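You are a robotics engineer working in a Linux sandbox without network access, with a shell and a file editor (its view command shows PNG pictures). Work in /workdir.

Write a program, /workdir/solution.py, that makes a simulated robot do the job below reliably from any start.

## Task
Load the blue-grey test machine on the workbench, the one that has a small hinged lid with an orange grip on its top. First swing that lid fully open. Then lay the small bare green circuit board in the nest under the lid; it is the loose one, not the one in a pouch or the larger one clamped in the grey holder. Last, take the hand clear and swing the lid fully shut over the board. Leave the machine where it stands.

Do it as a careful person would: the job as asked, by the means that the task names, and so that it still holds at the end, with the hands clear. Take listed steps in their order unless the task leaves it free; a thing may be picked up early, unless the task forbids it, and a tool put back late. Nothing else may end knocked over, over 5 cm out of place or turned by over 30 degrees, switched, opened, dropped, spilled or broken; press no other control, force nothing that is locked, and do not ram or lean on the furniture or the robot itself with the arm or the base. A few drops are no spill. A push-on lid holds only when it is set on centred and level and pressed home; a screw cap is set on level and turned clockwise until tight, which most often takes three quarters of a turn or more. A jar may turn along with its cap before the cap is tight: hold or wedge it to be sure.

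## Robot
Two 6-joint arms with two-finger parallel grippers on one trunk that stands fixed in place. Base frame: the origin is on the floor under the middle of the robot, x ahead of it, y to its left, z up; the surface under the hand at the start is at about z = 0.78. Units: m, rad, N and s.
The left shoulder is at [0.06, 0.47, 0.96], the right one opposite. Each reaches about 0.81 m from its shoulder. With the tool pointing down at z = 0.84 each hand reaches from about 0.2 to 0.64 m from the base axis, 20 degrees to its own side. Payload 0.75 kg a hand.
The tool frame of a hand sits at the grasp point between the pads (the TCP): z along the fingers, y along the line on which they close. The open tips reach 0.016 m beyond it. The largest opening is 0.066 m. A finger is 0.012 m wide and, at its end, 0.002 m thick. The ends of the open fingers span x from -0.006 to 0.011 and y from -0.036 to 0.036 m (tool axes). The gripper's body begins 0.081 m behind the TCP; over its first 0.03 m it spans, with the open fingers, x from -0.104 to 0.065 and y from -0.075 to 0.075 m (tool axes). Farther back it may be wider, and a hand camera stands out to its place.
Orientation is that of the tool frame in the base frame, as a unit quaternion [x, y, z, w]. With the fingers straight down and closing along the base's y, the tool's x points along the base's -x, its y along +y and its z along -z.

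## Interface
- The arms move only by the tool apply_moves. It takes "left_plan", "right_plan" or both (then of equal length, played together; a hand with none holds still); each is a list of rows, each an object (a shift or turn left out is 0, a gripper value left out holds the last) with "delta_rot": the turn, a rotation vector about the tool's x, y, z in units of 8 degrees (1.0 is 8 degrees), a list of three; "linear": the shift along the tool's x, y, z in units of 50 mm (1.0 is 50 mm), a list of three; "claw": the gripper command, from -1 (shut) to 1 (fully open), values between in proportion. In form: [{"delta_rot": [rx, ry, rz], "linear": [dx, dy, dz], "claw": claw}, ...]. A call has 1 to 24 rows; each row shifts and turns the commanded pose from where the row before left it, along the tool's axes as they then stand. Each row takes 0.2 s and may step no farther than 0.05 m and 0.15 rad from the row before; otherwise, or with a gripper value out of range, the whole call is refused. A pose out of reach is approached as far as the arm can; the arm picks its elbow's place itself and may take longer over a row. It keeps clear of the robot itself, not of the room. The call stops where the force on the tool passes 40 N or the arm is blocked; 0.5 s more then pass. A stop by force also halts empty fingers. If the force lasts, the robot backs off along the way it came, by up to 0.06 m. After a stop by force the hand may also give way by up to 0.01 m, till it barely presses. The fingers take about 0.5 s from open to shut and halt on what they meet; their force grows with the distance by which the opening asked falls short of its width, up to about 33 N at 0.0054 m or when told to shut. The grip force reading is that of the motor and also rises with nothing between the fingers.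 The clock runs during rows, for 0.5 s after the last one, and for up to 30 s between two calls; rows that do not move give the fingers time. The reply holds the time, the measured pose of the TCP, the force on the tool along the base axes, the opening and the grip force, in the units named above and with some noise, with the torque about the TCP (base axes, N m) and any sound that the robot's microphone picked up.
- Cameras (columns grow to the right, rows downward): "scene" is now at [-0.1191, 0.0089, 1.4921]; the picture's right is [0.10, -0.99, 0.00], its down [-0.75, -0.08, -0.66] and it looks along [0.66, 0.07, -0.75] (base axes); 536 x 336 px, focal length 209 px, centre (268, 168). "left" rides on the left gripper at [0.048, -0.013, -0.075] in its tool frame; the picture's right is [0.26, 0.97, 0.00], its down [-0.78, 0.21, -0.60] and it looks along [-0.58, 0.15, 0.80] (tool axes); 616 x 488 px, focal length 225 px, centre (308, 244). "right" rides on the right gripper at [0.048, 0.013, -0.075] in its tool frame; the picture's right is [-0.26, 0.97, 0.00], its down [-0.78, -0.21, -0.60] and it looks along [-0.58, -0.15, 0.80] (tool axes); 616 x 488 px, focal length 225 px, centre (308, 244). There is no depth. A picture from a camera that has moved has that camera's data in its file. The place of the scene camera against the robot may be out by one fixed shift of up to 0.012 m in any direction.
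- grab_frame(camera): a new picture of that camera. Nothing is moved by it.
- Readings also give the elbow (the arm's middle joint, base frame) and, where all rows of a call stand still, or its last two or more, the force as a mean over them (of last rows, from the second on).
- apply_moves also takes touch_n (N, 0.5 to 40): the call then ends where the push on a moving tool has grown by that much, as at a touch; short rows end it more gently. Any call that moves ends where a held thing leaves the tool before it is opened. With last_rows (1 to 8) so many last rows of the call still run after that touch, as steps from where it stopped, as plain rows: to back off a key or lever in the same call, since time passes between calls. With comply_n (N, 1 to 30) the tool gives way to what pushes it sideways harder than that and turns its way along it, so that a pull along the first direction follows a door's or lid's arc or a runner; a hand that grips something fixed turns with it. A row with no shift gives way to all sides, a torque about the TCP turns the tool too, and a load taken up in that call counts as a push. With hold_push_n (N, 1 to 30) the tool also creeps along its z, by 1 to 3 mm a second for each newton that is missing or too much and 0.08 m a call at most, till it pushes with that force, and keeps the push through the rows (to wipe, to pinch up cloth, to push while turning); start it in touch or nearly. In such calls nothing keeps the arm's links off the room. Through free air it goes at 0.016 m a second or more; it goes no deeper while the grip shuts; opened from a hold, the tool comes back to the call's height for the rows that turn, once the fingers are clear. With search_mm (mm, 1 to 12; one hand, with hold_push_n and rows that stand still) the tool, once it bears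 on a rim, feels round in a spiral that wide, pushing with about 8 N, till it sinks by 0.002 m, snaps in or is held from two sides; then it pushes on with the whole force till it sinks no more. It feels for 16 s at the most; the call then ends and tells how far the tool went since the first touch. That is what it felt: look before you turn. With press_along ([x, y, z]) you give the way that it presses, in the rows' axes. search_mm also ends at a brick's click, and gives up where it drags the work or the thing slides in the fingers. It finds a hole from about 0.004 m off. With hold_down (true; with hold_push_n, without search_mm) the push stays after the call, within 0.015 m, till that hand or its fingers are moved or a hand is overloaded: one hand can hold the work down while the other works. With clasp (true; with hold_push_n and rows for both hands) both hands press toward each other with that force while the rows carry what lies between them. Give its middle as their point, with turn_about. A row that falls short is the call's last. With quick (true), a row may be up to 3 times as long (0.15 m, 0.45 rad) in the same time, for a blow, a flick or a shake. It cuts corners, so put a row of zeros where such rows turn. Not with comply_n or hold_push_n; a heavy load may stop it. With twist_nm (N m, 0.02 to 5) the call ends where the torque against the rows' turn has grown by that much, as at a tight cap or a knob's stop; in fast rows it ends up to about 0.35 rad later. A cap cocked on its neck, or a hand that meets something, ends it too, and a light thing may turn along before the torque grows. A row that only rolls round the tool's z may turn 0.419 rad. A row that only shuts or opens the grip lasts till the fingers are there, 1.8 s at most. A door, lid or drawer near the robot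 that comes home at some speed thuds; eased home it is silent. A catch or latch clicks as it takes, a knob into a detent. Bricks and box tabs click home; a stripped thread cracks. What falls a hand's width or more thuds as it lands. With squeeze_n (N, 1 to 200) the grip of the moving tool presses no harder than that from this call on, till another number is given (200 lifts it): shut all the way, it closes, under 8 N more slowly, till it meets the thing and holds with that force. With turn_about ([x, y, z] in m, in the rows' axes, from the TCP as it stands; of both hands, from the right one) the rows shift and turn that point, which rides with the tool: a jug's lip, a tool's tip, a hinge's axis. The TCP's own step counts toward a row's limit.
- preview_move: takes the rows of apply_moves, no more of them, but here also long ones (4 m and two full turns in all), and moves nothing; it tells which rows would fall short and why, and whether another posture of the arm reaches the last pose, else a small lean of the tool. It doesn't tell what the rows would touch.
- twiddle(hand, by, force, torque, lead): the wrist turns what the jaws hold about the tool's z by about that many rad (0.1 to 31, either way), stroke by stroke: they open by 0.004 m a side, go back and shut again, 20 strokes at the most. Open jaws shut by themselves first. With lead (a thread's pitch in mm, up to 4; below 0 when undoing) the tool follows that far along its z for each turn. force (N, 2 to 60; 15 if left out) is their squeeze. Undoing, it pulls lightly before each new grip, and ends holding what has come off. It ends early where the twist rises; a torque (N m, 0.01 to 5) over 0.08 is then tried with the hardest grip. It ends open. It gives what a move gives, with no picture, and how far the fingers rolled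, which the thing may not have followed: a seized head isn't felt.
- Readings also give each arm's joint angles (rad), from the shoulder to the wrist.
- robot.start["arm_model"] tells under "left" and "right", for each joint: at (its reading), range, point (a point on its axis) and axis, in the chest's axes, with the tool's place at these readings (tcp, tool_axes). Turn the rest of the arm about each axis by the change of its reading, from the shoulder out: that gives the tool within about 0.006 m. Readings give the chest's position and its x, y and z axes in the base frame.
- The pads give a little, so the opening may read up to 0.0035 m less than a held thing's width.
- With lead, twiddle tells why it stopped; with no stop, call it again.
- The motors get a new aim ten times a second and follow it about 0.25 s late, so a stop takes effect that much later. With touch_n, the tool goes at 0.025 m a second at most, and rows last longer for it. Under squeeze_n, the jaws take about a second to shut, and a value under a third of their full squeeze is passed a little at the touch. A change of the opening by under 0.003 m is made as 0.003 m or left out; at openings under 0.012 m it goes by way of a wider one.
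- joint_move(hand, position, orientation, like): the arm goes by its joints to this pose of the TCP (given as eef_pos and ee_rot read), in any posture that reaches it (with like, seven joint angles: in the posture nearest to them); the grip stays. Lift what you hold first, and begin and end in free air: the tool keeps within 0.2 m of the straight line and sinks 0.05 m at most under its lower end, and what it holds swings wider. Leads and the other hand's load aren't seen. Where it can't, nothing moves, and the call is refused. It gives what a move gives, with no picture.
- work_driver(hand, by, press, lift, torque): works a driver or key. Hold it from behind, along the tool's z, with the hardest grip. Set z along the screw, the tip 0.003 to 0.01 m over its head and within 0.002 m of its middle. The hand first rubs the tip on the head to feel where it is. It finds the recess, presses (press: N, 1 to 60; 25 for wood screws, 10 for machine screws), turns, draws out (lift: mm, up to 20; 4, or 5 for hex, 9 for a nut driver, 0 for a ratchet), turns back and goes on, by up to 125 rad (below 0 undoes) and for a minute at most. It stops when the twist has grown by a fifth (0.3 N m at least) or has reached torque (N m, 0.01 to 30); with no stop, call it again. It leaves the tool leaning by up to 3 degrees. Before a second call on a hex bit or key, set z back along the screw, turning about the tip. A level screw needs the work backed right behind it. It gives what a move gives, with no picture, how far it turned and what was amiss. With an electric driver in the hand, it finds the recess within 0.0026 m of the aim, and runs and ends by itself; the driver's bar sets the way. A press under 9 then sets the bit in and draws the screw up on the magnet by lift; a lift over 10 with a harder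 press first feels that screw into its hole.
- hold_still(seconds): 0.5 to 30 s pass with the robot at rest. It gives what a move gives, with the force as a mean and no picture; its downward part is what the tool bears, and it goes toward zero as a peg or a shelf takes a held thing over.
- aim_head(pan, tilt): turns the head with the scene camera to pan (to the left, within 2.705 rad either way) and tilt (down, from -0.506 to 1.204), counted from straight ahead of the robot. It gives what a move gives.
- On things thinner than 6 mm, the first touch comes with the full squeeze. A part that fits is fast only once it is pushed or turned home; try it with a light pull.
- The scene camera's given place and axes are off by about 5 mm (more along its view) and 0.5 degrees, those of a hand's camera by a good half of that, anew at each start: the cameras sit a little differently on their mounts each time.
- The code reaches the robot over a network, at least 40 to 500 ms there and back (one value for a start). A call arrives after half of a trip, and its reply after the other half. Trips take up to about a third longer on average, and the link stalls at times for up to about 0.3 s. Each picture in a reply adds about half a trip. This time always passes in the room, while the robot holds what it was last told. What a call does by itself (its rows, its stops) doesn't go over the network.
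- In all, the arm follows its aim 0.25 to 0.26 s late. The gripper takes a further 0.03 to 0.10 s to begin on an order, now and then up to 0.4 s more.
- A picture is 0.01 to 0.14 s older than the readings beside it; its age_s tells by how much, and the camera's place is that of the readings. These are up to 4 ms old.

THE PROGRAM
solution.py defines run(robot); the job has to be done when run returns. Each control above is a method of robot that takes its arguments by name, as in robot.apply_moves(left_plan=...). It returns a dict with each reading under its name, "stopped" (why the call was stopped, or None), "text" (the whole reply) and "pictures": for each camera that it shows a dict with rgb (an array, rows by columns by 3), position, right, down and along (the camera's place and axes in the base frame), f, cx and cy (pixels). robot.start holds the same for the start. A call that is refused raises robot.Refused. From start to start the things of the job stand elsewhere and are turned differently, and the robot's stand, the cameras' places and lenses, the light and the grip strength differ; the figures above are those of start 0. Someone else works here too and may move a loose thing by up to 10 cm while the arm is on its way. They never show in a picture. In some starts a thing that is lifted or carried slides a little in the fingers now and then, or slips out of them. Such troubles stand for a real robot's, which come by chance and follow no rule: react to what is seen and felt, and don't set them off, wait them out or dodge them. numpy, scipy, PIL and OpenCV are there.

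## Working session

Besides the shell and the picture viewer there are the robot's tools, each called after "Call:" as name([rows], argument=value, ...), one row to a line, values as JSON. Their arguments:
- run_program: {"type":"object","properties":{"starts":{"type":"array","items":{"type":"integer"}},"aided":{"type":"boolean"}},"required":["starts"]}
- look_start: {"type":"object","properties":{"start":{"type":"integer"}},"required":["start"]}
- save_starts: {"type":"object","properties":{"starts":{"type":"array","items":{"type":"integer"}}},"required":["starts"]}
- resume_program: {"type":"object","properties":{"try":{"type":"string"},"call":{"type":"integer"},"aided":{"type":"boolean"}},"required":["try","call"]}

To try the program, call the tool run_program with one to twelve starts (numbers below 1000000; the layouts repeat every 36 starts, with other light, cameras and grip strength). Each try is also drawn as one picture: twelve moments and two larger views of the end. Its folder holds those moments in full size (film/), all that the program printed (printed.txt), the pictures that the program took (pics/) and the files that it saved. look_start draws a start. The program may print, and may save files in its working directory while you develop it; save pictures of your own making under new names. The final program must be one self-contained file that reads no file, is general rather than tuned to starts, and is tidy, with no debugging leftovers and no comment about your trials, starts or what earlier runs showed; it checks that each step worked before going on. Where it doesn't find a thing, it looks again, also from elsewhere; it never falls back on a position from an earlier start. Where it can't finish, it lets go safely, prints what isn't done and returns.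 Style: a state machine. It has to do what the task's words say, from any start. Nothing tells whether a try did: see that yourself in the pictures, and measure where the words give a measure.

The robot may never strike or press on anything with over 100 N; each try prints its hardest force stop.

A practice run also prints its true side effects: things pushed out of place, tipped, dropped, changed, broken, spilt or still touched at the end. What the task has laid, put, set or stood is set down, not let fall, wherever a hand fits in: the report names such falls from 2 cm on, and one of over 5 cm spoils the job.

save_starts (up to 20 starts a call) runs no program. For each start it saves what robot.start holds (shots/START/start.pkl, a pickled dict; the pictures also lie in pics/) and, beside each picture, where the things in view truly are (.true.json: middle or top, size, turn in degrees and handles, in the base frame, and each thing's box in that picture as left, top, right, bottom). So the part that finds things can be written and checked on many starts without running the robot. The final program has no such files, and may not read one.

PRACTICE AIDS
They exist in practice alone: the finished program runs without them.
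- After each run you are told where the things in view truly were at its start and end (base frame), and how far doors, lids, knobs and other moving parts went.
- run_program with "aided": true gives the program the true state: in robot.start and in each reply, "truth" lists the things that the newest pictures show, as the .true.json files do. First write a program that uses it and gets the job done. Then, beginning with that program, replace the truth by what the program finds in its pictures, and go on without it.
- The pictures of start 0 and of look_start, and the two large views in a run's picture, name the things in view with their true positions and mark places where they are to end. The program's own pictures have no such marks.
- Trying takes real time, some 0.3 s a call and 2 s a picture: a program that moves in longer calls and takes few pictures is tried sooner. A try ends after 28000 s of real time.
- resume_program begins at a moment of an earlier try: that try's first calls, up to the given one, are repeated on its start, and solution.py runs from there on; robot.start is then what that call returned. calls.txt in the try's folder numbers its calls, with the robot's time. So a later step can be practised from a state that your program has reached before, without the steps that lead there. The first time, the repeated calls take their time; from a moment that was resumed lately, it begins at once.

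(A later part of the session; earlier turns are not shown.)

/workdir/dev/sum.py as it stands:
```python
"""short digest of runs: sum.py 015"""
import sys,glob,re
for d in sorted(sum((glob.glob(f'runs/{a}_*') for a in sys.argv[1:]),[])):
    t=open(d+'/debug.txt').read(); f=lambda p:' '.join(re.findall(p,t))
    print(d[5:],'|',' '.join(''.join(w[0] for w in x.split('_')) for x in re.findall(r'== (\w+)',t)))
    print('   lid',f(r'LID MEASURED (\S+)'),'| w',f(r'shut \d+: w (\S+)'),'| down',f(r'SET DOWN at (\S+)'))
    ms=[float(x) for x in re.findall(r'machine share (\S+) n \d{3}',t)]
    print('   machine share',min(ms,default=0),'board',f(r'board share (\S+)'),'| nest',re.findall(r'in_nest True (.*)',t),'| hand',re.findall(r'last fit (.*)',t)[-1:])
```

Call:
run_program(starts=[42,45,46,47,49,56,58,59])

```text
start 42: the program ran to its end; ended at 159 s after 89 calls; force stops 0; side effects: none; picture: runs/016_start42/film.png
truly, at the start (base frame, m): tester lid middle [0.449, 0.052, 0.84], turned to -0.0 degrees (shut 0.0, open 95.0); radio module middle [0.396, -0.249, 0.785], turned 89.0 degrees; tester nest top [0.458, 0.052, 0.817], turned -90.0 degrees; tester pressure plate middle [0.458, 0.052, 0.826], slid to -0.0 (shut 0.0, open 0.012); test button middle [0.428, -0.018, 0.816], slid to -0.0 (shut 0.0, open 0.002); voltage dial middle [0.48, -0.022, 0.823], turned to 0.0 degrees (shut 0.0, open 270.0); flash button middle [0.428, -0.058, 0.816], slid to -0.0 (shut 0.0, open 0.002); module tester middle [0.48, 0.0, 0.818], turned -90.0 degrees; relay module middle [0.6, 0.1, 0.789], turned -102.0 degrees; relay module middle [0.61, 0.16, 0.789], turned -85.0 degrees; clock module middle [0.43, -0.3, 0.785], turned -70.0 degrees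; unsealed pouch middle [0.615, -0.18, 0.786], turned -92.0 degrees; breadboard middle [0.625, -0.103, 0.784], turned -83.0 degrees; module tester cord middle [0.682, -0.036, 0.809]; wifi board multipack middle [0.651, 0.319, 0.791], turned -90.0 degrees
truly, at the end (base frame, m): tester lid middle [0.447, 0.054, 0.84], turned to -0.0 degrees (shut 0.0, open 95.0); tester nest top [0.456, 0.054, 0.817], turned -91.0 degrees; clock module middle [0.43, -0.3, 0.785], turned -70.0 degrees; flash button middle [0.425, -0.056, 0.816], slid to -0.0 (shut 0.0, open 0.002); tester power switch middle [0.475, -0.07, 0.828], turned to -0.0 degrees (shut 0.0, open 50.0); tester pressure plate middle [0.456, 0.054, 0.829], slid to 0.0029 (shut 0.0, open 0.012); index card middle [0.59, -0.38, 0.78], turned -87.0 degrees; test button middle [0.426, -0.016, 0.816], slid to -0.0 (shut 0.0, open 0.002); unsealed pouch middle [0.615, -0.27, 0.786], turned -87.0 degrees; voltage dial middle [0.478, -0.02, 0.823], turned to 0.0 degrees (shut 0.0, open 270.0); solvent tray middle [0.57, -0.514, 0.79], turned -90.0 degrees; unsealed pouch middle [0.615, -0.18, 0.786], turned -92.0 degrees; motor multipack middle [0.622, 0.444, 0.793], turned -90.0 degrees; wifi board multipack middle [0.651, 0.319, 0.791], turned -90.0 degrees; module tester middle [0.478, 0.002, 0.818], turned -91.0 degrees
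truly, parts that move: tester lid turns from 0 (shut) to 95 (open) degrees: -0 at the start, -0 to 95 on the way, -0 at the end; tester pressure plate slides from 0 (shut) to 12 (open) mm: -0 at the start, -0 to 2.9 on the way, 2.9 at the end; test button slides from 0 (shut) to 2 (open) mm: -0 at the start, -0 to -0 on the way, -0 at the end; voltage dial turns from 0 (shut) to 270 (open) degrees: 0 at the start, 0 to 0 on the way, 0 at the end; flash button slides from 0 (shut) to 2 (open) mm: -0 at the start, -0 to -0 on the way, -0 at the end; tester power switch turns from 0 (shut) to 50 (open) degrees: -0 at the start, -0 to -0 on the way, -0 at the end; small carton flap turns from 0 (shut) to 88 (open) degrees: 0 at the start, 0 to 0 on the way, 0 at the end
PASS_BOARD: the right arm was stopped: stopped in row 16 (right hand): the held thing left the tool; the commanded pose is now the measured one
Done.

start 45: the program ran to its end; ended at 193 s after 110 calls; force stops 0; side effects: none; picture: runs/016_start45/film.png
truly, at the start (base frame, m): tester lid middle [0.399, 0.052, 0.84], turned to -0.0 degrees (shut 0.0, open 95.0); radio module middle [0.453, -0.195, 0.785], turned -76.0 degrees; tester nest top [0.408, 0.052, 0.817], turned -90.0 degrees; flash button middle [0.378, -0.058, 0.816], slid to -0.0 (shut 0.0, open 0.002); tester power switch middle [0.428, -0.072, 0.828], turned to -0.0 degrees (shut 0.0, open 50.0); test button middle [0.378, -0.018, 0.816], slid to -0.0 (shut 0.0, open 0.002); voltage dial middle [0.43, -0.022, 0.823], turned to 0.0 degrees (shut 0.0, open 270.0); module tester middle [0.43, 0.0, 0.818], turned -90.0 degrees; tester pressure plate middle [0.408, 0.052, 0.826], slid to -0.0 (shut 0.0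, open 0.012); clock module middle [0.38, -0.3, 0.785], turned -70.0 degrees; unsealed pouch middle [0.565, -0.18, 0.786], turned -92.0 degrees; breadboard middle [0.575, -0.103, 0.784], turned -83.0 degrees; unsealed pouch middle [0.565, -0.27, 0.786], turned -87.0 degrees; module tester cord middle [0.632, -0.036, 0.809]; relay module middle [0.55, 0.1, 0.789], turned -102.0 degrees; index card middle [0.54, -0.38, 0.78], turned -87.0 degrees
truly, at the end (base frame, m): tester lid middle [0.398, 0.054, 0.84], turned to 0.0 degrees (shut 0.0, open 95.0); radio module middle [0.417, 0.053, 0.822], turned -91.0 degrees; tester nest top [0.407, 0.054, 0.817], turned -91.0 degrees; clock module middle [0.38, -0.3, 0.785], turned -70.0 degrees; flash button middle [0.376, -0.055, 0.816], slid to -0.0 (shut 0.0, open 0.002); tester power switch middle [0.426, -0.07, 0.828], turned to -0.0 degrees (shut 0.0, open 50.0); tester pressure plate middle [0.407, 0.054, 0.829], slid to 0.0029 (shut 0.0, open 0.012); index card middle [0.54, -0.38, 0.78], turned -87.0 degrees; unsealed pouch middle [0.565, -0.27, 0.786], turned -87.0 degrees; test button middle [0.377, -0.015, 0.816], slid to -0.0 (shut 0.0, open 0.002); solvent tray middle [0.52, -0.514, 0.79], turned -90.0 degrees; voltage dial middle [0.429, -0.02, 0.823], turned to 0.0 degrees (shut 0.0, open 270.0); motor multipack middle [0.572, 0.444, 0.793], turned -90.0 degrees; unsealed pouch middle [0.565, -0.18, 0.786], turned -92.0 degrees; wifi board multipack middle [0.601, 0.319, 0.791], turned -90.0 degrees; relay module middle [0.56, 0.16, 0.789], turned -85.0 degrees
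truly, parts that move: tester lid turns from 0 (shut) to 95 (open) degrees: -0 at the start, -0 to 95 on the way, 0 at the end; flash button slides from 0 (shut) to 2 (open) mm: -0 at the start, -0 to -0 on the way, -0 at the end; tester power switch turns from 0 (shut) to 50 (open) degrees: -0 at the start, -0 to -0 on the way, -0 at the end; test button slides from 0 (shut) to 2 (open) mm: -0 at the start, -0 to -0 on the way, -0 at the end; voltage dial turns from 0 (shut) to 270 (open) degrees: 0 at the start, 0 to 0 on the way, 0 at the end; tester pressure plate slides from 0 (shut) to 12 (open) mm: -0 at the start, -0 to 2.9 on the way, 2.9 at the end; small carton flap turns from 0 (shut) to 88 (open) degrees: 0 at the start, 0 to 0 on the way, 0 at the end
PASS_BOARD: the right arm was stopped: stopped in row 10 (right hand): the held thing left the tool; the commanded pose is now the measured one
Done.

start 46: the program ran to its end; ended at 255 s after 148 calls; force stops 1, the hardest at 40 N; side effects: none; picture: runs/016_start46/film.png
truly, at the start (base frame, m): tester lid middle [0.399, 0.052, 0.84], turned to -0.0 degrees (shut 0.0, open 95.0); radio module middle [0.435, -0.244, 0.785], turned 50.0 degrees; tester nest top [0.408, 0.052, 0.817], turned -90.0 degrees; tester pressure plate middle [0.408, 0.052, 0.826], slid to -0.0 (shut 0.0, open 0.012); test button middle [0.378, -0.018, 0.816], slid to -0.0 (shut 0.0, open 0.002); voltage dial middle [0.43, -0.022, 0.823], turned to 0.0 degrees (shut 0.0, open 270.0); module tester middle [0.43, 0.0, 0.818], turned -90.0 degrees; flash button middle [0.378, -0.058, 0.816], slid to -0.0 (shut 0.0, open 0.002); tester power switch middle [0.428, -0.072, 0.828], turned to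 -0.0 degrees (shut 0.0, open 50.0); relay module middle [0.55, 0.1, 0.789], turned -102.0 degrees; relay module middle [0.56, 0.16, 0.789], turned -85.0 degrees; clock module middle [0.38, -0.3, 0.785], turned -70.0 degrees; module tester cord middle [0.632, -0.036, 0.809]; breadboard middle [0.575, -0.103, 0.784], turned -83.0 degrees; wifi board multipack middle [0.601, 0.319, 0.791], turned -90.0 degrees; unsealed pouch middle [0.565, -0.18, 0.786], turned -92.0 degrees
truly, at the end (base frame, m): tester lid middle [0.4, 0.052, 0.84], turned to 0.0 degrees (shut 0.0, open 95.0); radio module middle [0.41, 0.049, 0.822], turned 90.0 degrees; tester nest top [0.409, 0.052, 0.817], turned -90.0 degrees; clock module middle [0.38, -0.3, 0.785], turned -70.0 degrees; flash button middle [0.378, -0.058, 0.816], slid to -0.0 (shut 0.0, open 0.002); tester power switch middle [0.428, -0.072, 0.828], turned to -0.0 degrees (shut 0.0, open 50.0); index card middle [0.54, -0.38, 0.78], turned -87.0 degrees; tester pressure plate middle [0.409, 0.052, 0.829], slid to 0.0029 (shut 0.0, open 0.012); unsealed pouch middle [0.565, -0.27, 0.786], turned -87.0 degrees; solvent tray middle [0.52, -0.514, 0.79], turned -90.0 degrees; test button middle [0.378, -0.018, 0.816], slid to -0.0 (shut 0.0, open 0.002); unsealed pouch middle [0.565, -0.18, 0.786], turned -92.0 degrees; motor multipack middle [0.572, 0.444, 0.793], turned -90.0 degrees; voltage dial middle [0.43, -0.022, 0.823], turned to 0.0 degrees (shut 0.0, open 270.0); wifi board multipack middle [0.601, 0.319, 0.791], turned -90.0 degrees; relay module middle [0.56, 0.16, 0.789], turned -85.0 degrees
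truly, parts that move: tester lid turns from 0 (shut) to 95 (open) degrees: -0 at the start, -0 to 95 on the way, 0 at the end; tester pressure plate slides from 0 (shut) to 12 (open) mm: -0 at the start, -0 to 2.9 on the way, 2.9 at the end; test button slides from 0 (shut) to 2 (open) mm: -0 at the start, -0 to -0 on the way, -0 at the end; voltage dial turns from 0 (shut) to 270 (open) degrees: 0 at the start, 0 to 0 on the way, 0 at the end; flash button slides from 0 (shut) to 2 (open) mm: -0 at the start, -0 to -0 on the way, -0 at the end; tester power switch turns from 0 (shut) to 50 (open) degrees: -0 at the start, -0 to -0 on the way, -0 at the end; small carton flap turns from 0 (shut) to 88 (open) degrees: 0 at the start, 0 to 0 on the way, 0 at the end
OPEN_LID: the lid is not fully open
PASS_BOARD: the right arm was stopped: stopped in row 21 (right hand): the held thing left the tool; the commanded pose is now the measured one
LAY_BOARD: the left arm was stopped: stopped in row 6 (left hand): the held thing left the tool; the commanded pose is now the measured one
PICK_BOARD: the left arm was stopped: stopped in row 1 (left hand): the force on the tool passed its limit at 40 N (the readings are from after the stop); the commanded pose is now the measured one
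Done.

start 47: the program ran to its end; ended at 160 s after 88 calls; force stops 0; side effects: none; picture: runs/016_start47/film.png
truly, at the start (base frame, m): tester lid middle [0.399, 0.052, 0.84], turned to -0.0 degrees (shut 0.0, open 95.0); radio module middle [0.41, -0.229, 0.785], turned -118.0 degrees; tester nest top [0.408, 0.052, 0.817], turned -90.0 degrees; flash button middle [0.378, -0.058, 0.816], slid to -0.0 (shut 0.0, open 0.002); test button middle [0.378, -0.018, 0.816], slid to -0.0 (shut 0.0, open 0.002); voltage dial middle [0.43, -0.022, 0.823], turned to 0.0 degrees (shut 0.0, open 270.0); clock module middle [0.38, -0.3, 0.785], turned -70.0 degrees; module tester middle [0.43, 0.0, 0.818], turned -90.0 degrees; tester pressure plate middle [0.408, 0.052, 0.826], slid to -0.0 (shut 0.0, open 0.012); unsealed pouch middle [0.565, -0.18, 0.786], turned -92.0 degrees; breadboard middle [0.575, -0.103, 0.784], turned -83.0 degrees; unsealed pouch middle [0.565, -0.27, 0.786], turned -87.0 degrees; module tester cord middle [0.632, -0.036, 0.809]; index card middle [0.54, -0.38, 0.78], turned -87.0 degrees; relay module middle [0.55, 0.1, 0.789], turned -102.0 degrees; relay module middle [0.56, 0.16, 0.789], turned -85.0 degrees
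truly, at the end (base frame, m): tester lid middle [0.401, 0.053, 0.84], turned to 0.0 degrees (shut 0.0, open 95.0); radio module middle [0.412, 0.052, 0.822], turned -91.0 degrees; tester nest top [0.41, 0.053, 0.817], turned -91.0 degrees; clock module middle [0.38, -0.3, 0.785], turned -70.0 degrees; flash button middle [0.379, -0.057, 0.816], slid to -0.0 (shut 0.0, open 0.002); tester power switch middle [0.429, -0.072, 0.828], turned to -0.0 degrees (shut 0.0, open 50.0); index card middle [0.54, -0.38, 0.78], turned -87.0 degrees; tester pressure plate middle [0.41, 0.053, 0.829], slid to 0.0029 (shut 0.0, open 0.012); unsealed pouch middle [0.565, -0.27, 0.786], turned -87.0 degrees; test button middle [0.379, -0.017, 0.816], slid to -0.0 (shut 0.0, open 0.002); solvent tray middle [0.52, -0.514, 0.79], turned -90.0 degrees; voltage dial middle [0.431, -0.022, 0.823], turned to 0.0 degrees (shut 0.0, open 270.0); motor multipack middle [0.572, 0.444, 0.793], turned -90.0 degrees; unsealed pouch middle [0.565, -0.18, 0.786], turned -92.0 degrees; wifi board multipack middle [0.601, 0.319, 0.791], turned -90.0 degrees; relay module middle [0.56, 0.16, 0.789], turned -85.0 degrees
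truly, parts that move: tester lid turns from 0 (shut) to 95 (open) degrees: -0 at the start, -0 to 95 on the way, 0 at the end; flash button slides from 0 (shut) to 2 (open) mm: -0 at the start, -0 to -0 on the way, -0 at the end; test button slides from 0 (shut) to 2 (open) mm: -0 at the start, -0 to -0 on the way, -0 at the end; voltage dial turns from 0 (shut) to 270 (open) degrees: 0 at the start, 0 to 0 on the way, 0 at the end; tester pressure plate slides from 0 (shut) to 12 (open) mm: -0 at the start, -0 to 2.9 on the way, 2.9 at the end; tester power switch turns from 0 (shut) to 50 (open) degrees: -0 at the start, -0 to -0 on the way, -0 at the end; small carton flap turns from 0 (shut) to 88 (open) degrees: 0 at the start, 0 to 0 on the way, 0 at the end
Done.

start 49: the program ran to its end; ended at 150 s after 87 calls; force stops 0; side effects: none; picture: runs/016_start49/film.png
truly, at the start (base frame, m): tester lid middle [0.399, 0.002, 0.84], turned to -0.0 degrees (shut 0.0, open 95.0); radio module middle [0.292, -0.264, 0.785], turned -53.0 degrees; tester nest top [0.408, 0.002, 0.817], turned -90.0 degrees; tester pressure plate middle [0.408, 0.002, 0.826], slid to -0.0 (shut 0.0, open 0.012); flash button middle [0.378, -0.108, 0.816], slid to -0.0 (shut 0.0, open 0.002); test button middle [0.378, -0.068, 0.816], slid to -0.0 (shut 0.0, open 0.002); voltage dial middle [0.43, -0.072, 0.823], turned to 0.0 degrees (shut 0.0, open 270.0); module tester middle [0.43, -0.05, 0.818], turned -90.0 degrees; relay module middle [0.55, 0.05, 0.789], turned -102.0 degrees; relay module middle [0.56, 0.11, 0.789], turned -85.0 degrees; clock module middle [0.38, -0.35, 0.785], turned -70.0 degrees; unsealed pouch middle [0.565, -0.23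, 0.786], turned -92.0 degrees; breadboard middle [0.575, -0.153, 0.784], turned -83.0 degrees
truly, at the end (base frame, m): tester lid middle [0.408, 0.006, 0.84], turned to 0.0 degrees (shut 0.0, open 95.0); radio module middle [0.42, 0.002, 0.822], turned -94.0 degrees; tester nest top [0.417, 0.006, 0.817], turned -93.0 degrees; clock module middle [0.38, -0.35, 0.785], turned -70.0 degrees; flash button middle [0.381, -0.102, 0.816], slid to -0.0 (shut 0.0, open 0.002); tester power switch middle [0.43, -0.119, 0.828], turned to -0.0 degrees (shut 0.0, open 50.0); test button middle [0.383, -0.062, 0.816], slid to -0.0 (shut 0.0, open 0.002); voltage dial middle [0.435, -0.069, 0.823], turned to 0.0 degrees (shut 0.0, open 270.0); unsealed pouch middle [0.565, -0.32, 0.786], turned -87.0 degrees; motor multipack middle [0.572, 0.394, 0.793], turned -90.0 degrees; index card middle [0.54, -0.43, 0.78], turned -87.0 degrees; unsealed pouch middle [0.565, -0.23, 0.786], turned -92.0 degrees; module tester middle [0.436, -0.047, 0.818], turned -93.0 degrees; wifi board multipack middle [0.601, 0.269, 0.791], turned -90.0 degrees; tester pressure plate middle [0.417, 0.006, 0.829], slid to 0.0029 (shut 0.0, open 0.012); breadboard middle [0.575, -0.153, 0.784], turned -83.0 degrees
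truly, parts that move: tester lid turns from 0 (shut) to 95 (open) degrees: -0 at the start, -0 to 95 on the way, 0 at the end; tester pressure plate slides from 0 (shut) to 12 (open) mm: -0 at the start, -0 to 2.9 on the way, 2.9 at the end; flash button slides from 0 (shut) to 2 (open) mm: -0 at the start, -0 to -0 on the way, -0 at the end; test button slides from 0 (shut) to 2 (open) mm: -0 at the start, -0 to -0 on the way, -0 at the end; voltage dial turns from 0 (shut) to 270 (open) degrees: 0 at the start, 0 to 0 on the way, 0 at the end; tester power switch turns from 0 (shut) to 50 (open) degrees: -0 at the start, -0 to -0 on the way, -0 at the end
Done.

start 56: the program ran to its end; ended at 178 s after 98 calls; force stops 0; side effects: none; picture: runs/016_start56/film.png
truly, at the start (base frame, m): tester lid middle [0.399, 0.002, 0.84], turned to -0.0 degrees (shut 0.0, open 95.0); radio module middle [0.439, -0.277, 0.785], turned 41.0 degrees; tester nest top [0.408, 0.002, 0.817], turned -90.0 degrees; tester pressure plate middle [0.408, 0.002, 0.826], slid to -0.0 (shut 0.0, open 0.012); test button middle [0.378, -0.068, 0.816], slid to -0.0 (shut 0.0, open 0.002); voltage dial middle [0.43, -0.072, 0.823], turned to 0.0 degrees (shut 0.0, open 270.0); module tester middle [0.43, -0.05, 0.818], turned -90.0 degrees; flash button middle [0.378, -0.108, 0.816], slid to -0.0 (shut 0.0, open 0.002); relay module middle [0.56, 0.11, 0.789], turned -85.0 degrees; tester power switch middle [0.428, -0.122, 0.828], turned to -0.0 degrees (shut 0.0, open 50.0); relay module middle [0.55, 0.05, 0.789], turned -102.0 degrees; wifi board multipack middle [0.601, 0.269, 0.791], turned -90.0 degrees; clock module middle [0.38, -0.35, 0.785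], turned -70.0 degrees; module tester cord middle [0.632, -0.086, 0.809]; unsealed pouch middle [0.565, -0.23, 0.786], turned -92.0 degrees; motor multipack middle [0.572, 0.394, 0.793], turned -90.0 degrees
truly, at the end (base frame, m): tester lid middle [0.399, 0.004, 0.84], turned to 0.0 degrees (shut 0.0, open 95.0); radio module middle [0.41, 0.002, 0.822], turned -90.0 degrees; tester nest top [0.408, 0.004, 0.817], turned -91.0 degrees; clock module middle [0.38, -0.35, 0.785], turned -70.0 degrees; flash button middle [0.377, -0.105, 0.816], slid to -0.0 (shut 0.0, open 0.002); tester power switch middle [0.427, -0.12, 0.828], turned to -0.0 degrees (shut 0.0, open 50.0); test button middle [0.378, -0.065, 0.816], slid to -0.0 (shut 0.0, open 0.002); voltage dial middle [0.43, -0.07, 0.823], turned to 0.0 degrees (shut 0.0, open 270.0); unsealed pouch middle [0.565, -0.32, 0.786], turned -87.0 degrees; index card middle [0.54, -0.43, 0.78], turned -87.0 degrees; motor multipack middle [0.572, 0.394, 0.793], turned -90.0 degrees; unsealed pouch middle [0.565, -0.23, 0.786], turned -92.0 degrees; tester pressure plate middle [0.408, 0.004, 0.829], slid to 0.0029 (shut 0.0, open 0.012); module tester middle [0.43, -0.048, 0.818], turned -91.0 degrees; wifi board multipack middle [0.601, 0.269, 0.791], turned -90.0 degrees; solvent tray middle [0.52, -0.564, 0.79], turned -90.0 degrees
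truly, parts that move: tester lid turns from 0 (shut) to 95 (open) degrees: -0 at the start, -0 to 95 on the way, 0 at the end; tester pressure plate slides from 0 (shut) to 12 (open) mm: -0 at the start, -0 to 2.9 on the way, 2.9 at the end; test button slides from 0 (shut) to 2 (open) mm: -0 at the start, -0 to -0 on the way, -0 at the end; voltage dial turns from 0 (shut) to 270 (open) degrees: 0 at the start, 0 to 0 on the way, 0 at the end; flash button slides from 0 (shut) to 2 (open) mm: -0 at the start, -0 to -0 on the way, -0 at the end; tester power switch turns from 0 (shut) to 50 (open) degrees: -0 at the start, -0 to -0 on the way, -0 at the end; small carton flap turns from 0 (shut) to 88 (open) degrees: 0 at the start, 0 to 0 on the way, 0 at the end
OPEN_LID: the lid is not fully open
Done.

start 58: the program ran to its end; ended at 152 s after 86 calls; force stops 0; side effects: none; picture: runs/016_start58/film.png
truly, at the start (base frame, m): tester lid middle [0.399, 0.052, 0.84], turned to -0.0 degrees (shut 0.0, open 95.0); radio module middle [0.31, -0.244, 0.785], turned -85.0 degrees; tester nest top [0.408, 0.052, 0.817], turned -90.0 degrees; tester pressure plate middle [0.408, 0.052, 0.826], slid to -0.0 (shut 0.0, open 0.012); tester power switch middle [0.428, -0.072, 0.828], turned to -0.0 degrees (shut 0.0, open 50.0); flash button middle [0.378, -0.058, 0.816], slid to -0.0 (shut 0.0, open 0.002); clock module middle [0.38, -0.3, 0.785], turned -70.0 degrees; test button middle [0.378, -0.018, 0.816], slid to -0.0 (shut 0.0, open 0.002); voltage dial middle [0.43, -0.022, 0.823], turned to 0.0 degrees (shut 0.0, open 270.0); module tester middle [0.43, 0.0, 0.818], turned -90.0 degrees; unsealed pouch middle [0.565, -0.18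, 0.786], turned -92.0 degrees; unsealed pouch middle [0.565, -0.27, 0.786], turned -87.0 degrees; breadboard middle [0.575, -0.103, 0.784], turned -83.0 degrees; relay module middle [0.55, 0.1, 0.789], turned -102.0 degrees; index card middle [0.54, -0.38, 0.78], turned -87.0 degrees; relay module middle [0.56, 0.16, 0.789], turned -85.0 degrees
truly, at the end (base frame, m): tester lid middle [0.399, 0.053, 0.84], turned to 0.0 degrees (shut 0.0, open 95.0); radio module middle [0.411, 0.051, 0.822], turned -90.0 degrees; tester nest top [0.408, 0.053, 0.817], turned -90.0 degrees; clock module middle [0.38, -0.3, 0.785], turned -70.0 degrees; tester pressure plate middle [0.408, 0.053, 0.829], slid to 0.0029 (shut 0.0, open 0.012); flash button middle [0.377, -0.057, 0.816], slid to -0.0 (shut 0.0, open 0.002); tester power switch middle [0.427, -0.072, 0.828], turned to -0.0 degrees (shut 0.0, open 50.0); index card middle [0.54, -0.38, 0.78], turned -87.0 degrees; unsealed pouch middle [0.565, -0.27, 0.786], turned -87.0 degrees; solvent tray middle [0.52, -0.514, 0.79], turned -90.0 degrees; test button middle [0.377, -0.017, 0.816], slid to -0.0 (shut 0.0, open 0.002); motor multipack middle [0.572, 0.444, 0.793], turned -90.0 degrees; wifi board multipack middle [0.601, 0.319, 0.791], turned -90.0 degrees; unsealed pouch middle [0.565, -0.18, 0.786], turned -92.0 degrees; voltage dial middle [0.429, -0.022, 0.823], turned to 0.0 degrees (shut 0.0, open 270.0); relay module middle [0.56, 0.16, 0.789], turned -85.0 degrees
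truly, parts that move: tester lid turns from 0 (shut) to 95 (open) degrees: -0 at the start, -0 to 95 on the way, 0 at the end; tester pressure plate slides from 0 (shut) to 12 (open) mm: -0 at the start, -0 to 2.9 on the way, 2.9 at the end; tester power switch turns from 0 (shut) to 50 (open) degrees: -0 at the start, -0 to -0 on the way, -0 at the end; flash button slides from 0 (shut) to 2 (open) mm: -0 at the start, -0 to -0 on the way, -0 at the end; test button slides from 0 (shut) to 2 (open) mm: -0 at the start, -0 to -0 on the way, -0 at the end; voltage dial turns from 0 (shut) to 270 (open) degrees: 0 at the start, 0 to 0 on the way, 0 at the end
Done.

start 59: the program ran to its end; ended at 149 s after 86 calls; force stops 0; side effects: none; picture: runs/016_start59/film.png
truly, at the start (base frame, m): tester lid middle [0.399, 0.052, 0.84], turned to -0.0 degrees (shut 0.0, open 95.0); radio module middle [0.287, -0.258, 0.785], turned 134.0 degrees; tester nest top [0.408, 0.052, 0.817], turned -90.0 degrees; tester pressure plate middle [0.408, 0.052, 0.826], slid to -0.0 (shut 0.0, open 0.012); tester power switch middle [0.428, -0.072, 0.828], turned to -0.0 degrees (shut 0.0, open 50.0); flash button middle [0.378, -0.058, 0.816], slid to -0.0 (shut 0.0, open 0.002); test button middle [0.378, -0.018, 0.816], slid to -0.0 (shut 0.0, open 0.002); clock module middle [0.38, -0.3, 0.785], turned -70.0 degrees; voltage dial middle [0.43, -0.022, 0.823], turned to 0.0 degrees (shut 0.0, open 270.0); module tester middle [0.43, 0.0, 0.818], turned -90.0 degrees; unsealed pouch middle [0.565, -0.18, 0.786], turned -92.0 degrees; unsealed pouch middle [0.565, -0.27, 0.786], turned -87.0 degrees; relay module middle [0.55, 0.1, 0.789], turned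 -102.0 degrees; breadboard middle [0.575, -0.103, 0.784], turned -83.0 degrees; relay module middle [0.56, 0.16, 0.789], turned -85.0 degrees; index card middle [0.54, -0.38, 0.78], turned -87.0 degrees
truly, at the end (base frame, m): tester lid middle [0.398, 0.054, 0.84], turned to 0.0 degrees (shut 0.0, open 95.0); radio module middle [0.409, 0.054, 0.822], turned 90.0 degrees; tester nest top [0.407, 0.054, 0.817], turned -90.0 degrees; clock module middle [0.38, -0.3, 0.785], turned -70.0 degrees; flash button middle [0.376, -0.056, 0.816], slid to -0.0 (shut 0.0, open 0.002); tester power switch middle [0.427, -0.07, 0.828], turned to -0.0 degrees (shut 0.0, open 50.0); tester pressure plate middle [0.407, 0.054, 0.829], slid to 0.0029 (shut 0.0, open 0.012); index card middle [0.54, -0.38, 0.78], turned -87.0 degrees; unsealed pouch middle [0.565, -0.27, 0.786], turned -87.0 degrees; test button middle [0.377, -0.016, 0.816], slid to -0.0 (shut 0.0, open 0.002); solvent tray middle [0.52, -0.514, 0.79], turned -90.0 degrees; voltage dial middle [0.429, -0.02, 0.823], turned to 0.0 degrees (shut 0.0, open 270.0); unsealed pouch middle [0.565, -0.18, 0.786], turned -92.0 degrees; motor multipack middle [0.572, 0.444, 0.793], turned -90.0 degrees; wifi board multipack middle [0.601, 0.319, 0.791], turned -90.0 degrees; relay module middle [0.56, 0.16, 0.789], turned -85.0 degrees
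truly, parts that move: tester lid turns from 0 (shut) to 95 (open) degrees: -0 at the start, -0 to 95 on the way, 0 at the end; tester pressure plate slides from 0 (shut) to 12 (open) mm: -0 at the start, -0 to 2.9 on the way, 2.9 at the end; tester power switch turns from 0 (shut) to 50 (open) degrees: -0 at the start, -0 to -0 on the way, -0 at the end; flash button slides from 0 (shut) to 2 (open) mm: -0 at the start, -0 to -0 on the way, -0 at the end; test button slides from 0 (shut) to 2 (open) mm: -0 at the start, -0 to -0 on the way, -0 at the end; voltage dial turns from 0 (shut) to 270 (open) degrees: 0 at the start, 0 to 0 on the way, 0 at the end
Done.
```

```bash
cd /workdir; python3 dev/sum.py 016; awk '/== LAY_BOARD/{p=1} p{print}' runs/016_start46/debug.txt | grep -v "mount\|stops so far" | cut -c1-215 | head -64
```

```text
016_start42 | FM OL FB PB PB FB PB LB CN SL
   lid -0.1 0.4 94.8 94.8 94.8 94.7 -0.1 | w 29.4 29.7 21.3 21.1 29.7 | down -0.7 -0.1 0.2
   machine share 0.76 board 0.96 0.95 0.97 0.98 0.98 0.93 0.97 | nest ['[ 1.8 -2.7  0.   0.   0.   0.3]'] | hand ['[-2.  -0.  -0.3  0.6  4.6  0.3] 0.81']
016_start45 | FM OL FB PB PB FB PB PB PB LB CN SL
   lid 0.6 0.6 94.8 94.8 95.3 95.4 0.1 | w 29.5 29.9 21.2 21.4 21.2 29.9 | down -0.6 -0.4 0.6 -1.2 -0.3
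   machine share 0.76 board 0.89 0.98 0.98 0.96 1.00 0.97 0.95 0.95 1.00 | nest ['[ 9.1 -0.4  0.   0.   0.   0.7]'] | hand ['[-9.4 -0.2 -5.2  0.9 32.4  0.8] 0.63']
016_start46 | FM OL OL FB PB PB FB PB LB FB PB FB PB PB PB LB CN SL
   lid -0.1 0.2 92.0 92.1 94.9 94.9 95.1 95.0 0.3 | w 29.6 29.8 29.8 21.3 21.3 21.4 21.3 29.8 | down -0.5 -0.9 -1.0 -0.7 -0.4 -1.0 -0.8
   machine share 0.6 board 1.00 0.99 0.96 0.93 0.92 0.93 0.99 0.91 0.88 0.95 0.97 0.99 0.92 0.94 1.00 | nest ['[ 0.9 -3.   0.   0.   0.  -0.1]'] | hand ['[ 1.2 -0.2  0.6  0.8 -1.3 -0.3] 0.85']
016_start47 | FM OL FB PB PB PB LB CN SL
   lid 0.3 0.3 94.2 94.2 94.2 94.3 0.1 | w 29.6 29.9 21.4 21.4 29.9 | down -0.3 -2.8 -1.5 -1.8
   machine share 0.68 board 0.98 0.99 0.99 0.95 0.95 1.00 | nest ['[ 1.9 -0.6  0.   0.   0.  -0.3]'] | hand ['[-0.5 -0.4  1.5  0.6 -0.9 -0.8] 0.95']
016_start49 | FM OL FB PB PB PB LB CN SL
   lid -0.7 -0.1 94.6 94.6 94.4 94.5 0.4 | w 29.6 29.9 21.2 21.2 29.9 | down -1.0 -0.9 0.2 0.9
   machine share 0.7 board 1.00 0.99 0.98 0.97 0.95 0.99 | nest ['[ 1.2 -3.2  0.   0.   0.  -0.1]'] | hand ['[-1.5 -0.2  0.7  1.  -0.2 -0. ] 0.93']
016_start56 | FM OL OL FB PB PB PB LB CN SL
   lid 0.6 0.5 92.0 92.0 95.4 95.4 95.7 95.7 0.5 | w 29.4 29.7 29.7 21.3 21.3 29.7 | down -1.8 -1.0 0.3 0.3
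   machine share 0.73 board 0.95 0.98 0.97 0.98 0.88 1.00 | nest ['[ 1.5 -1.6  0.   0.   0.   0.5]'] | hand ['[-1.  -0.2  0.7  0.5 -0.7 -0. ] 0.97']
016_start58 | FM OL FB PB PB PB LB CN SL
   lid 0.5 0.8 95.3 95.3 94.6 94.8 0.0 | w 29.6 29.9 21.4 21.4 29.9 | down -0.6 -0.0 0.3 0.8
   machine share 0.68 board 0.97 0.98 0.99 0.96 0.87 1.00 | nest ['[ 1.4 -1.2  0.   0.   0.   0.5]'] | hand ['[-1.9 -0.3  1.   0.8 -0.4 -0.5] 0.97']
016_start59 | FM OL FB PB PB PB LB CN SL
   lid 0.1 0.5 95.6 95.6 95.5 95.7 0.7 | w 29.2 29.9 21.4 21.4 29.9 | down -0.4 -0.9 -0.1 0.1
   machine share 0.75 board 0.98 0.99 0.97 0.95 0.93 1.00 | nest ['[0.4 0.4 0.  0.  0.  0.5]'] | hand ['[-0.1 -0.2  0.7  0.2  1.4 -0.3] 0.77']
== LAY_BOARD call 69 t 130.9
      text: ['stopped in row 6 (left hand): the held thing left the tool; the commanded pose is now the measured one']
LAY_BOARD: the left arm was stopped: stopped in row 6 (left hand): the held thing left the tool; the commanded pose is now the measured one
   [72 t135.7] left -> [291.3  50.1 842.5] miss [-1.7 -1.5  4.6 -0.5 -0.4 -0.4] w 29.9 F [6.1, -12.1, -6.4]
== FIND_BOARD call 72 t 135.7
   [73 t137.4] left -> [306.4  50.  950. ] miss [-5.1  0.4  0.8  0.1  0.  -1.1] w 29.9 F [-12.4, 18.1, -5.1]
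   [75] sight left machine share 0.91 n 375 lid 94.6 innov [-2.5 -3.6 -0.5 -0.4 -0.2 -0. ] dhand [2.9 2.2 1.1 0.4 0.1 0.1] err [  1.7 -11.2  -0.7   1.4  -5.2  -4.7] at [430.4  -3.6 780. ] yaw -0.7 0.6s
   [75] sight left board share 0.99 n 110 lid 0.0 innov [-0.3  0.3 -0.2  0.  -0.  -3. ] dhand [ 0.1 -0.   0.1  0.   0.   0. ] err [  1.7 -11.2  -0.6   1.4  -5.2  -4.7] at [301.8  45.9 780. ] yaw -21.0 0.2s
   in_nest False [-107.2   -4.1  -37.     0.     0.   -20.3]
== PICK_BOARD call 75 t 138.6
   [76 t146.0] left -> [273.8  56.6 856.1] miss [-0.1 -2.6  5.5 -0.7 -0.4 -0.3] w 66.0 F [8.7, -18.0, -2.9]
   [77 t146.8] left -> [273.8  56.6 856.1] miss [-1.2  0.7  1.6  0.1 -0.2  0.1] w 66.0 F [-1.6, 0.9, 3.1]
   [78] sight left machine share 0.79 n 414 lid 94.4 innov [ 1.7  1.3  1.1  0.1 -0.1  0.1] dhand [-1.5 -0.8 -0.9 -0.1  0.1 -0.1] err [ -5.4 -19.5   4.9   0.8  -4.4  -7.3] at [430.4  -3.6 780. ] yaw -0.7 0.7s
   [78] sight left board share 0.91 n 110 lid 0.0 innov [-2.1 -0.3  0.  -0.   0.  -3. ] dhand [ 0. -0. -0. -0. -0. -0.] err [ -5.4 -19.5   4.8   0.8  -4.5  -7.3] at [300.7  45.8 780. ] yaw -21.0 0.1s
   [80 t151.2] left -> [294.4  48.2 798.6] miss [ 0.1  0.2  1.2 -0.1 -0.1 -0.2] w 38.1 F [-7.4, 14.1, 5.4]
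   [81] sight left machine share 0.88 n 194 lid 95.3 innov [-0.  -0.4  0.9 -0.2  0.5  0.5] dhand [ 0.3  1.3 -1.5  0.2 -0.4 -0.4] err [ -7.1 -19.3   2.7   1.1  -4.4  -8.2] at [430.4  -3.7 780.1] yaw -0.6 0.5s
   [81] sight left board share 0.88 n 110 lid 0.0 innov [-1.2  0.1 -0.6 -0.  -0.1 -3.1] dhand [-0.1  0.   0.5  0.   0.1 -0. ] err [ -7.2 -19.3   3.2   1.1  -4.3  -8.2] at [300.6  47.3 779.9] yaw -21.1 0.2s
   [82 t153.7] left -> [296.4  48.9 793.1] miss [ 0.4 -2.1  0.4 -0.4 -0.1  0.3] w 38.1 F [-5.1, 8.6, 4.9]
   [83 t154.6] left -> [296.4  48.9 793.1] miss [ 0.2 -0.5  1.  -0.   0.   0.3] w 38.1 F [4.9, -13.2, -8.6]
   [84 t155.8] left -> [300.6  47.3 780.4] miss [ 0.3  0.6  0.5 -0.1 -0.2  0.1] w 38.2 F [-9.3, 17.1, 8.7]
   [85 t156.7] left -> [300.6  47.3 777.4] miss [ 0.6  0.1  3.5 -0.2 -0.1  0.2] w 38.4 F [-8.5, 12.4, 11.9]
   SET DOWN at -1.0
PICK_BOARD: the left arm was stopped: stopped in row 1 (left hand): the force on the tool passed its limit at 40 N (the readings are from after the stop); the commanded pose is now the measured one
   [88 t160.5] left -> [288.5  54.3 818. ] miss [ 0.6 -0.   1.1 -0.1  0.5  0.6] w 32.1 F [8.3, -16.3, -6.6]
== FIND_BOARD call 88 t 160.5
   [89 t162.4] left -> [300.6  47.3 950. ] miss [ 1.7  2.1 -1.9 -0.2  0.4  0.4] w 32.1 F [-12.3, 18.2, -4.8]
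   [91] sight left machine share 0.92 n 377 lid 94.6 innov [-0.4 -0.3 -1.6  0.1 -0.3 -0.3] dhand [ 0.8 -0.   1.9 -0.1  0.2  0.3] err [  1.6 -10.8  -1.    1.4  -5.2  -4.8] at [430.3  -3.7 780. ] yaw -0.7 0.6s
   [91] sight left board share 0.95 n 110 lid 0.0 innov [ 0.7 -0.7 -0.3  0.  -0.  -3.5] dhand [ 0.1 -0.   0.2  0.   0.1  0. ] err [  1.7 -10.8  -0.8   1.4  -5.2  -4.8] at [303.   48.4 780. ] yaw -21.5 0.2s
   in_nest False [-106.    -1.5  -37.     0.     0.   -20.8]
== PICK_BOARD call 91 t 163.8
   [92 t170.9] left -> [303.   48.4 860. ] miss [-3.1  2.3 -1.9  0.4  0.9  0.3] w 66.0 F [3.6, -3.4, 7.0]
   [93 t171.8] left -> [303.   48.4 860. ] miss [-0.2 -0.1 -0.  -0.1 -0.  -0.1] w 66.0 F [-0.1, 0.4, -8.1]
   [94] sight left machine share 0.88 n 396 lid 94.7 innov [ 0.4  0.3  0.8 -0.  -0.3  0.1] dhand [ 0.  -0.1 -0.2  0.1  0.2 -0.1] err [  0.6 -10.6  -0.6   1.3  -4.8  -6.1] at [430.4  -3.6 780. ] yaw -0.7 0.7s
   [94] sight left board share 0.97 n 110 lid 0.0 innov [-0.8 -1.3  0.2 -0.   0.1 -3.7] dhand [-0.   0.  -0.2 -0.  -0.1 -0. ] err [  0.5 -10.6  -0.8   1.3  -4.9  -6.1] at [302.9  48.5 780. ] yaw -21.7 0.2s
   [96 t176.2] left -> [302.9  48.5 798. ] miss [-1.1  1.   0.1  0.1  0.1  0. ] w 38.1 F [3.7, -4.3, 6.2]
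   [97] sight left machine share 0.60 n 196 lid 94.9 innov [ 0.5  0.1  0.9 -0.   0.3  0.4] dhand [-0.2  0.6 -1.2  0.1 -0.2 -0.4] err [ -0.7 -10.2  -2.    1.2  -4.8  -7.2] at [430.4  -3.7 780.1] yaw -0.6 0.5s
   [97] sight left board share 0.99 n 110 lid 0.0 innov [-1.  -0.2 -0.4  0.  -0.  -3.7] dhand [-0.1  0.   0.4  0.   0.1 -0. ] err [ -0.9 -10.1  -1.6   1.2  -4.8  -7.2] at [302.7  49.6 779.9] yaw -21.7 0.2s
   [98 t178.7] left -> [302.7  49.6 792. ] miss [ 0.  -0.2 -0.7 -0.2  0.2  0.3] w 38.1 F [-10.8, 15.4, 2.7]
   [99 t179.9] left -> [302.7  49.6 778.5] miss [-0.2  0.1  0.8 -0.   0.2  0.3] w 38.1 F [3.5, -5.0, 12.9]
   [100 t180.8] left -> [302.7  49.6 775.5] miss [-0.2 -0.1  3.8 -0.1  0.2  0.3] w 38.4 F [3.5, -3.3, 16.7]
   SET DOWN at -0.7
   [101] left shut 14: w 21.4 force 12.7
   [102 t184.6] left -> [302.7  49.6 802. ] miss [-0.  -0.7 -0.2 -0.1  0.2  0.2] w 21.3 F [-1.8, 3.7, -9.5]
== PASS_BOARD call 102 t 184.6
   [103 t186.3] left -> [306.   47.9 801.8] miss [ 0.1  0.5 -0.9  0.3  0.2 -0.1] w 21.3 F [-10.9, 17.3, 1.8]
   [104 t187.3] left -> [306.   47.9 802. ] miss [-0.3  0.4  0.1  0.2  0.2  0. ] w 21.3 F [12.4, -19.4, -5.3]
   [105 t188.1] left -> [306.   47.9 802. ] miss [-0.3  0.4  0.2  0.2  0.2  0.1] w 21.3 F [8.9, -12.4, -6.4]
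   put held [   0.   -0.    0.    0. -180.   -0.] last fit [-1.  -0.2 -0.4  0.  -0.  -3.7] 0.99
   [106 t188.9] left -> [306.   47.9 792. ] miss [ 0.4 -0.2  1.2 -0.3 -0.1  0. ] w 21.3 F [3.1, -4.0, 5.1]
   [107 t190.2] left -> [306.   47.9 778.5] miss [-0.3  0.6  1.2 -0.  -0.   0. ] w 21.3 F [1.9, 0.0, 11.8]
   [108 t191.1] left -> [306.   47.9 775.5] miss [-0.3  0.4  4.1  0.1 -0.   0.1] w 21.4 F [-13.4, 23.1, 11.5]
   SET DOWN at -0.4
   [110 t193.4] left -> [306.5  44.9 814.7] miss [-0.4 -0.6  1.2 -0.3 -0.2  0.2] w 32.3 F [-0.6, 3.1, -8.7]
== PICK_BOARD call 110 t 193.4
   [112 t196.1] left -> [276.   48.3 856.1] miss [ 1.3 -2.   2.6 -0.2  0.2  0.1] w 66.0 F [6.3, -19.1, -3.9]
   [113 t196.9] left -> [276.   48.3 856.1] miss [ 0.8 -1.   2.1 -0.2 -0.4 -0.1] w 66.0 F [8.8, -19.3, -2.9]
   [114] sight left machine share 0.83 n 322 lid 93.2 innov [ 0.   0.3  0.4  0.3  0.4 -0.2] dhand [-0.6 -0.5 -1.4 -0.3 -0.3  0.2] err [ -3.1 -19.5   3.6   0.8  -4.7  -7.4] at [430.4  -3.7 780. ] yaw -0.7 0.6s
   [114] sight left board share 0.92 n 110 lid 0.0 innov [-2.5  0.2 -0.5 -0.  -0.1 -6.7] dhand [-0.  -0.1  0.5  0.   0.1  0. ] err [ -3.1 -19.6   4.1   0.8  -4.6  -7.4] at [305.8  45.8 779.9] yaw -0.7 0.1s
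   [116 t201.2] left -> [299.1  45.9 798.6] miss [ 0.7 -0.6  0.8 -0.1  0.2 -0.2] w 38.1 F [-7.4, 14.8, 4.6]
   [117] sight left machine share 0.81 n 218 lid 95.3 innov [-0.4 -0.3  0.  -0.1  0.2  0.6] dhand [ 0.7  1.2 -0.4  0.1 -0.2 -0.5] err [ -3.9 -18.9   2.8   1.   -4.4  -8.4] at [430.3  -3.7 780. ] yaw -0.6 0.4s
   [117] sight left board share 0.94 n 110 lid 0.0 innov [-0.4 -1.3 -0.9 -0.  -0.2  5.1] dhand [-0.1 -0.   0.8  0.   0.2 -0. ] err [ -3.9 -18.9   3.6   1.   -4.2  -8.4] at [306.2  47.1 779.9] yaw -0.9 0.2s
   [118 t203.7] left -> [301.7  47.1 793.1] miss [ 0.   0.1 -1.3 -0.1 -0.2 -0.1] w 38.1 F [1.2, -4.8, 6.2]
   [119 t204.9] left -> [306.2  47.1 780.4] miss [-1.  -0.4  0.4  0.   0.1  0.3] w 38.2 F [-10.1, 17.9, 7.5]
   [120 t205.8] left -> [306.2  47.1 777.4] miss [-0.6 -0.8  3.5 -0.1 -0.   0.3] w 38.4 F [-3.9, 2.6, 12.6]
```

```bash
cd /workdir; grep -v "mount\|stops so far" runs/016_start49/debug.txt | cut -c1-215 | awk '/== FIND_BOARD/{p=0} /== OPEN_LID|== SHUT_LID/{p=1} p{print}' | grep -v "sight"; grep "sight left machine" runs/016_start49/debug.txt | sed 's/innov.*err/err/' | cut -c1-150
```

```text
== OPEN_LID call 4 t 6.5
   [5 t12.7] left -> [391.5   3.6 925. ] miss [ 0.5 -1.7 14.  -1.3 -0.4  0.1] w 66.1 F [5.0, -6.0, 6.2]
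   LID MEASURED -0.7
   [7 t16.2] left -> [391.5   3.6 925. ] miss [ -0.6   0.2 -11.9   0.9   0.7  -0.1] w 66.1 F [13.0, -25.5, 1.8]
   LID MEASURED -0.1
   [9 t20.2] left -> [374.5   3.6 876.8] miss [-0.6  0.5 -7.1  0.7  0.7 -0.1] w 66.1 F [7.7, -22.3, -3.0]
   [11 t21.7] left -> [382.1   3.6 860.5] miss [-1.2 -1.  -1.1 -0.2 -0.3 -0.4] w 66.1 F [-8.3, 17.7, 1.9]
   [12 t22.7] left -> [387.2   3.6 849.6] miss [-1.  -0.9 -1.4 -0.1 -0.1 -0.3] w 66.1 F [-7.6, 16.7, 2.1]
   [13] left shut 30: w 29.6 force 32.5
   [14 t26.4] left -> [402.2   3.5 885.5] miss [ -6.7  -0.8 -11.2   0.7   1.6   0. ] w 29.6 F [-4.4, 4.6, -11.5]
   [15] left shut 12: w 29.9 force 13.9
   [16 t32.1] left -> [492.9   3.2 914. ] miss [ 0.9  0.9  1.7 -0.   0.1  0.3] w 30.2 F [-3.9, 2.1, 7.1]
   [18 t34.3] left -> [478.4   3.3 940.2] miss [ -2.8   0.5 -11.6   1.1   0.8  -0.4] w 66.1 F [16.1, -25.7, -1.0]
   [19 t36.1] left -> [391.5   3.6 925. ] miss [-0.7  1.4 -7.3  0.9  0.1  0.3] w 66.1 F [4.0, -7.3, 4.7]
   LID MEASURED 94.6
== SHUT_LID call 73 t 118.7
   [74 t123.5] left -> [391.5   3.6 925. ] miss [-1.  -0.2  2.1 -0.2  0.1  0.2] w 66.1 F [11.6, -23.1, 1.4]
   LID MEASURED 94.5
   [76 t127.8] left -> [474.3   3.3 942. ] miss [-0.9 -0.9 -0.4 -0.1  0.4 -0.1] w 66.1 F [-13.7, 21.4, -3.1]
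   [78 t129.3] left -> [482.6   3.3 926. ] miss [ 2.7 -0.8  0.3 -0.2 -0.2 -0.3] w 66.1 F [-6.2, 10.1, 1.1]
   [79 t130.3] left -> [488.1   3.3 915.4] miss [-0.  -2.1  3.2 -0.6 -0.5  0.1] w 66.1 F [1.2, -4.2, 6.2]
   [80] left shut 12: w 29.9 force 9.8
      text: ['heard: click']
   [82 t140.4] left -> [386.5   3.6 842.7] miss [ 6.2  2.   8.4  0.2 -0.9 -0. ] w 29.9 F [1.6, -4.3, 15.3]
   [84 t142.6] left -> [373.8   3.6 869.9] miss [ 1.2 -1.4  0.4 -0.2 -0.1  0. ] w 65.8 F [9.3, -19.6, -4.7]
   [85 t143.8] left -> [391.5   3.6 925. ] miss [-3.6  1.5 -3.7  0.4 -0.2 -0.3] w 65.8 F [-11.6, 20.2, -4.3]
   LID MEASURED 0.4
   [87 t150.1] left -> [ 270.1  329.  1000. ] miss [-1.2  1.8  5.6 -1.3 -0.8  0. ] w 65.8 F [9.8, -7.7, 1.5]
Done.
   [6] sight left machine share 0.75 n 376 lid -0.9 err [19.5  9.9  4.6  0.4  4.4  3.4] at [446.8 -49.4 781. ] yaw -0.2 0.6s
   [6] sight left machine share 0.75 n 377 lid -0.7 err [19.5 10.2  4.3  0.5  4.5  3.3] at [446.6 -49.  780.4] yaw -0.2 0.6s
   [8] sight left machine share 0.86 n 351 lid -0.1 err [20.7 11.5  2.3  0.5  4.5  4. ] at [446.3 -48.6 780.2] yaw -0.2 0.7s
   [8] sight left machine share 0.86 n 351 lid -0.1 err [20.7 11.6  2.1  0.4  4.5  4. ] at [446.3 -48.6 780.1] yaw -0.2 0.6s
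   [10] sight left machine share 0.93 n 329 lid -0.6 err [22.3 13.8  0.3  0.1  3.7  4.9] at [446.5 -48.6 780.1] yaw -0.2 0.6s
   [20] sight left machine share 0.79 n 422 lid 94.6 err [12.8  6.8  2.2  0.2  4.8  6.6] at [446.3 -47.9 779.8] yaw -0.5 0.7s
   [20] sight left machine share 0.79 n 422 lid 94.6 err [12.4  6.1  2.3  0.2  4.7  6.8] at [446.3 -48.2 779.9] yaw -0.4 0.7s
   [51] sight left machine share 0.80 n 344 lid 93.0 err [14.6  3.2  3.4  0.3  3.8  7.9] at [446.4 -48.5 780. ] yaw -0.2 0.6s
   [54] sight left machine share 0.76 n 233 lid 95.0 err [14.2  4.5  1.1  0.7  2.6  8. ] at [446.6 -48.7 780. ] yaw -0.2 0.5s
   [65] sight left machine share 0.70 n 152 lid 94.9 err [11.8  9.3  0.1  0.   3.9  7.6] at [446.3 -48.8 780. ] yaw -0.2 0.4s
   [73] sight left machine share 0.81 n 429 lid 94.4 err [10.8  6.   2.1  0.3  4.2  7. ] at [446.3 -48.5 779.9] yaw -0.2 0.7s
   [73] sight left machine share 0.81 n 429 lid 94.4 err [11.   5.9  2.2  0.3  4.3  7. ] at [446.3 -48.6 780. ] yaw -0.2 0.8s
   [75] sight left machine share 0.79 n 429 lid 94.5 err [11.   5.7  2.3  0.3  4.3  7. ] at [446.3 -48.6 780. ] yaw -0.2 0.7s
   [75] sight left machine share 0.80 n 429 lid 94.5 err [11.1  5.7  2.3  0.3  4.4  7. ] at [446.3 -48.6 780. ] yaw -0.2 0.8s
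   [77] sight left machine share 0.78 n 273 lid 94.0 err [12.2 10.8 -1.1 -0.4  4.5  6.9] at [446.2 -48.8 780. ] yaw -0.2 0.5s
   [86] sight left machine share 0.86 n 358 lid 0.4 err [11.7  5.7  2.   0.2  4.5  7.1] at [446.4 -48.6 780. ] yaw -0.2 0.7s
   [86] sight left machine share 0.86 n 358 lid 0.4 err [11.7  5.7  2.   0.2  4.6  7.1] at [446.3 -48.6 780. ] yaw -0.2 0.7s
```

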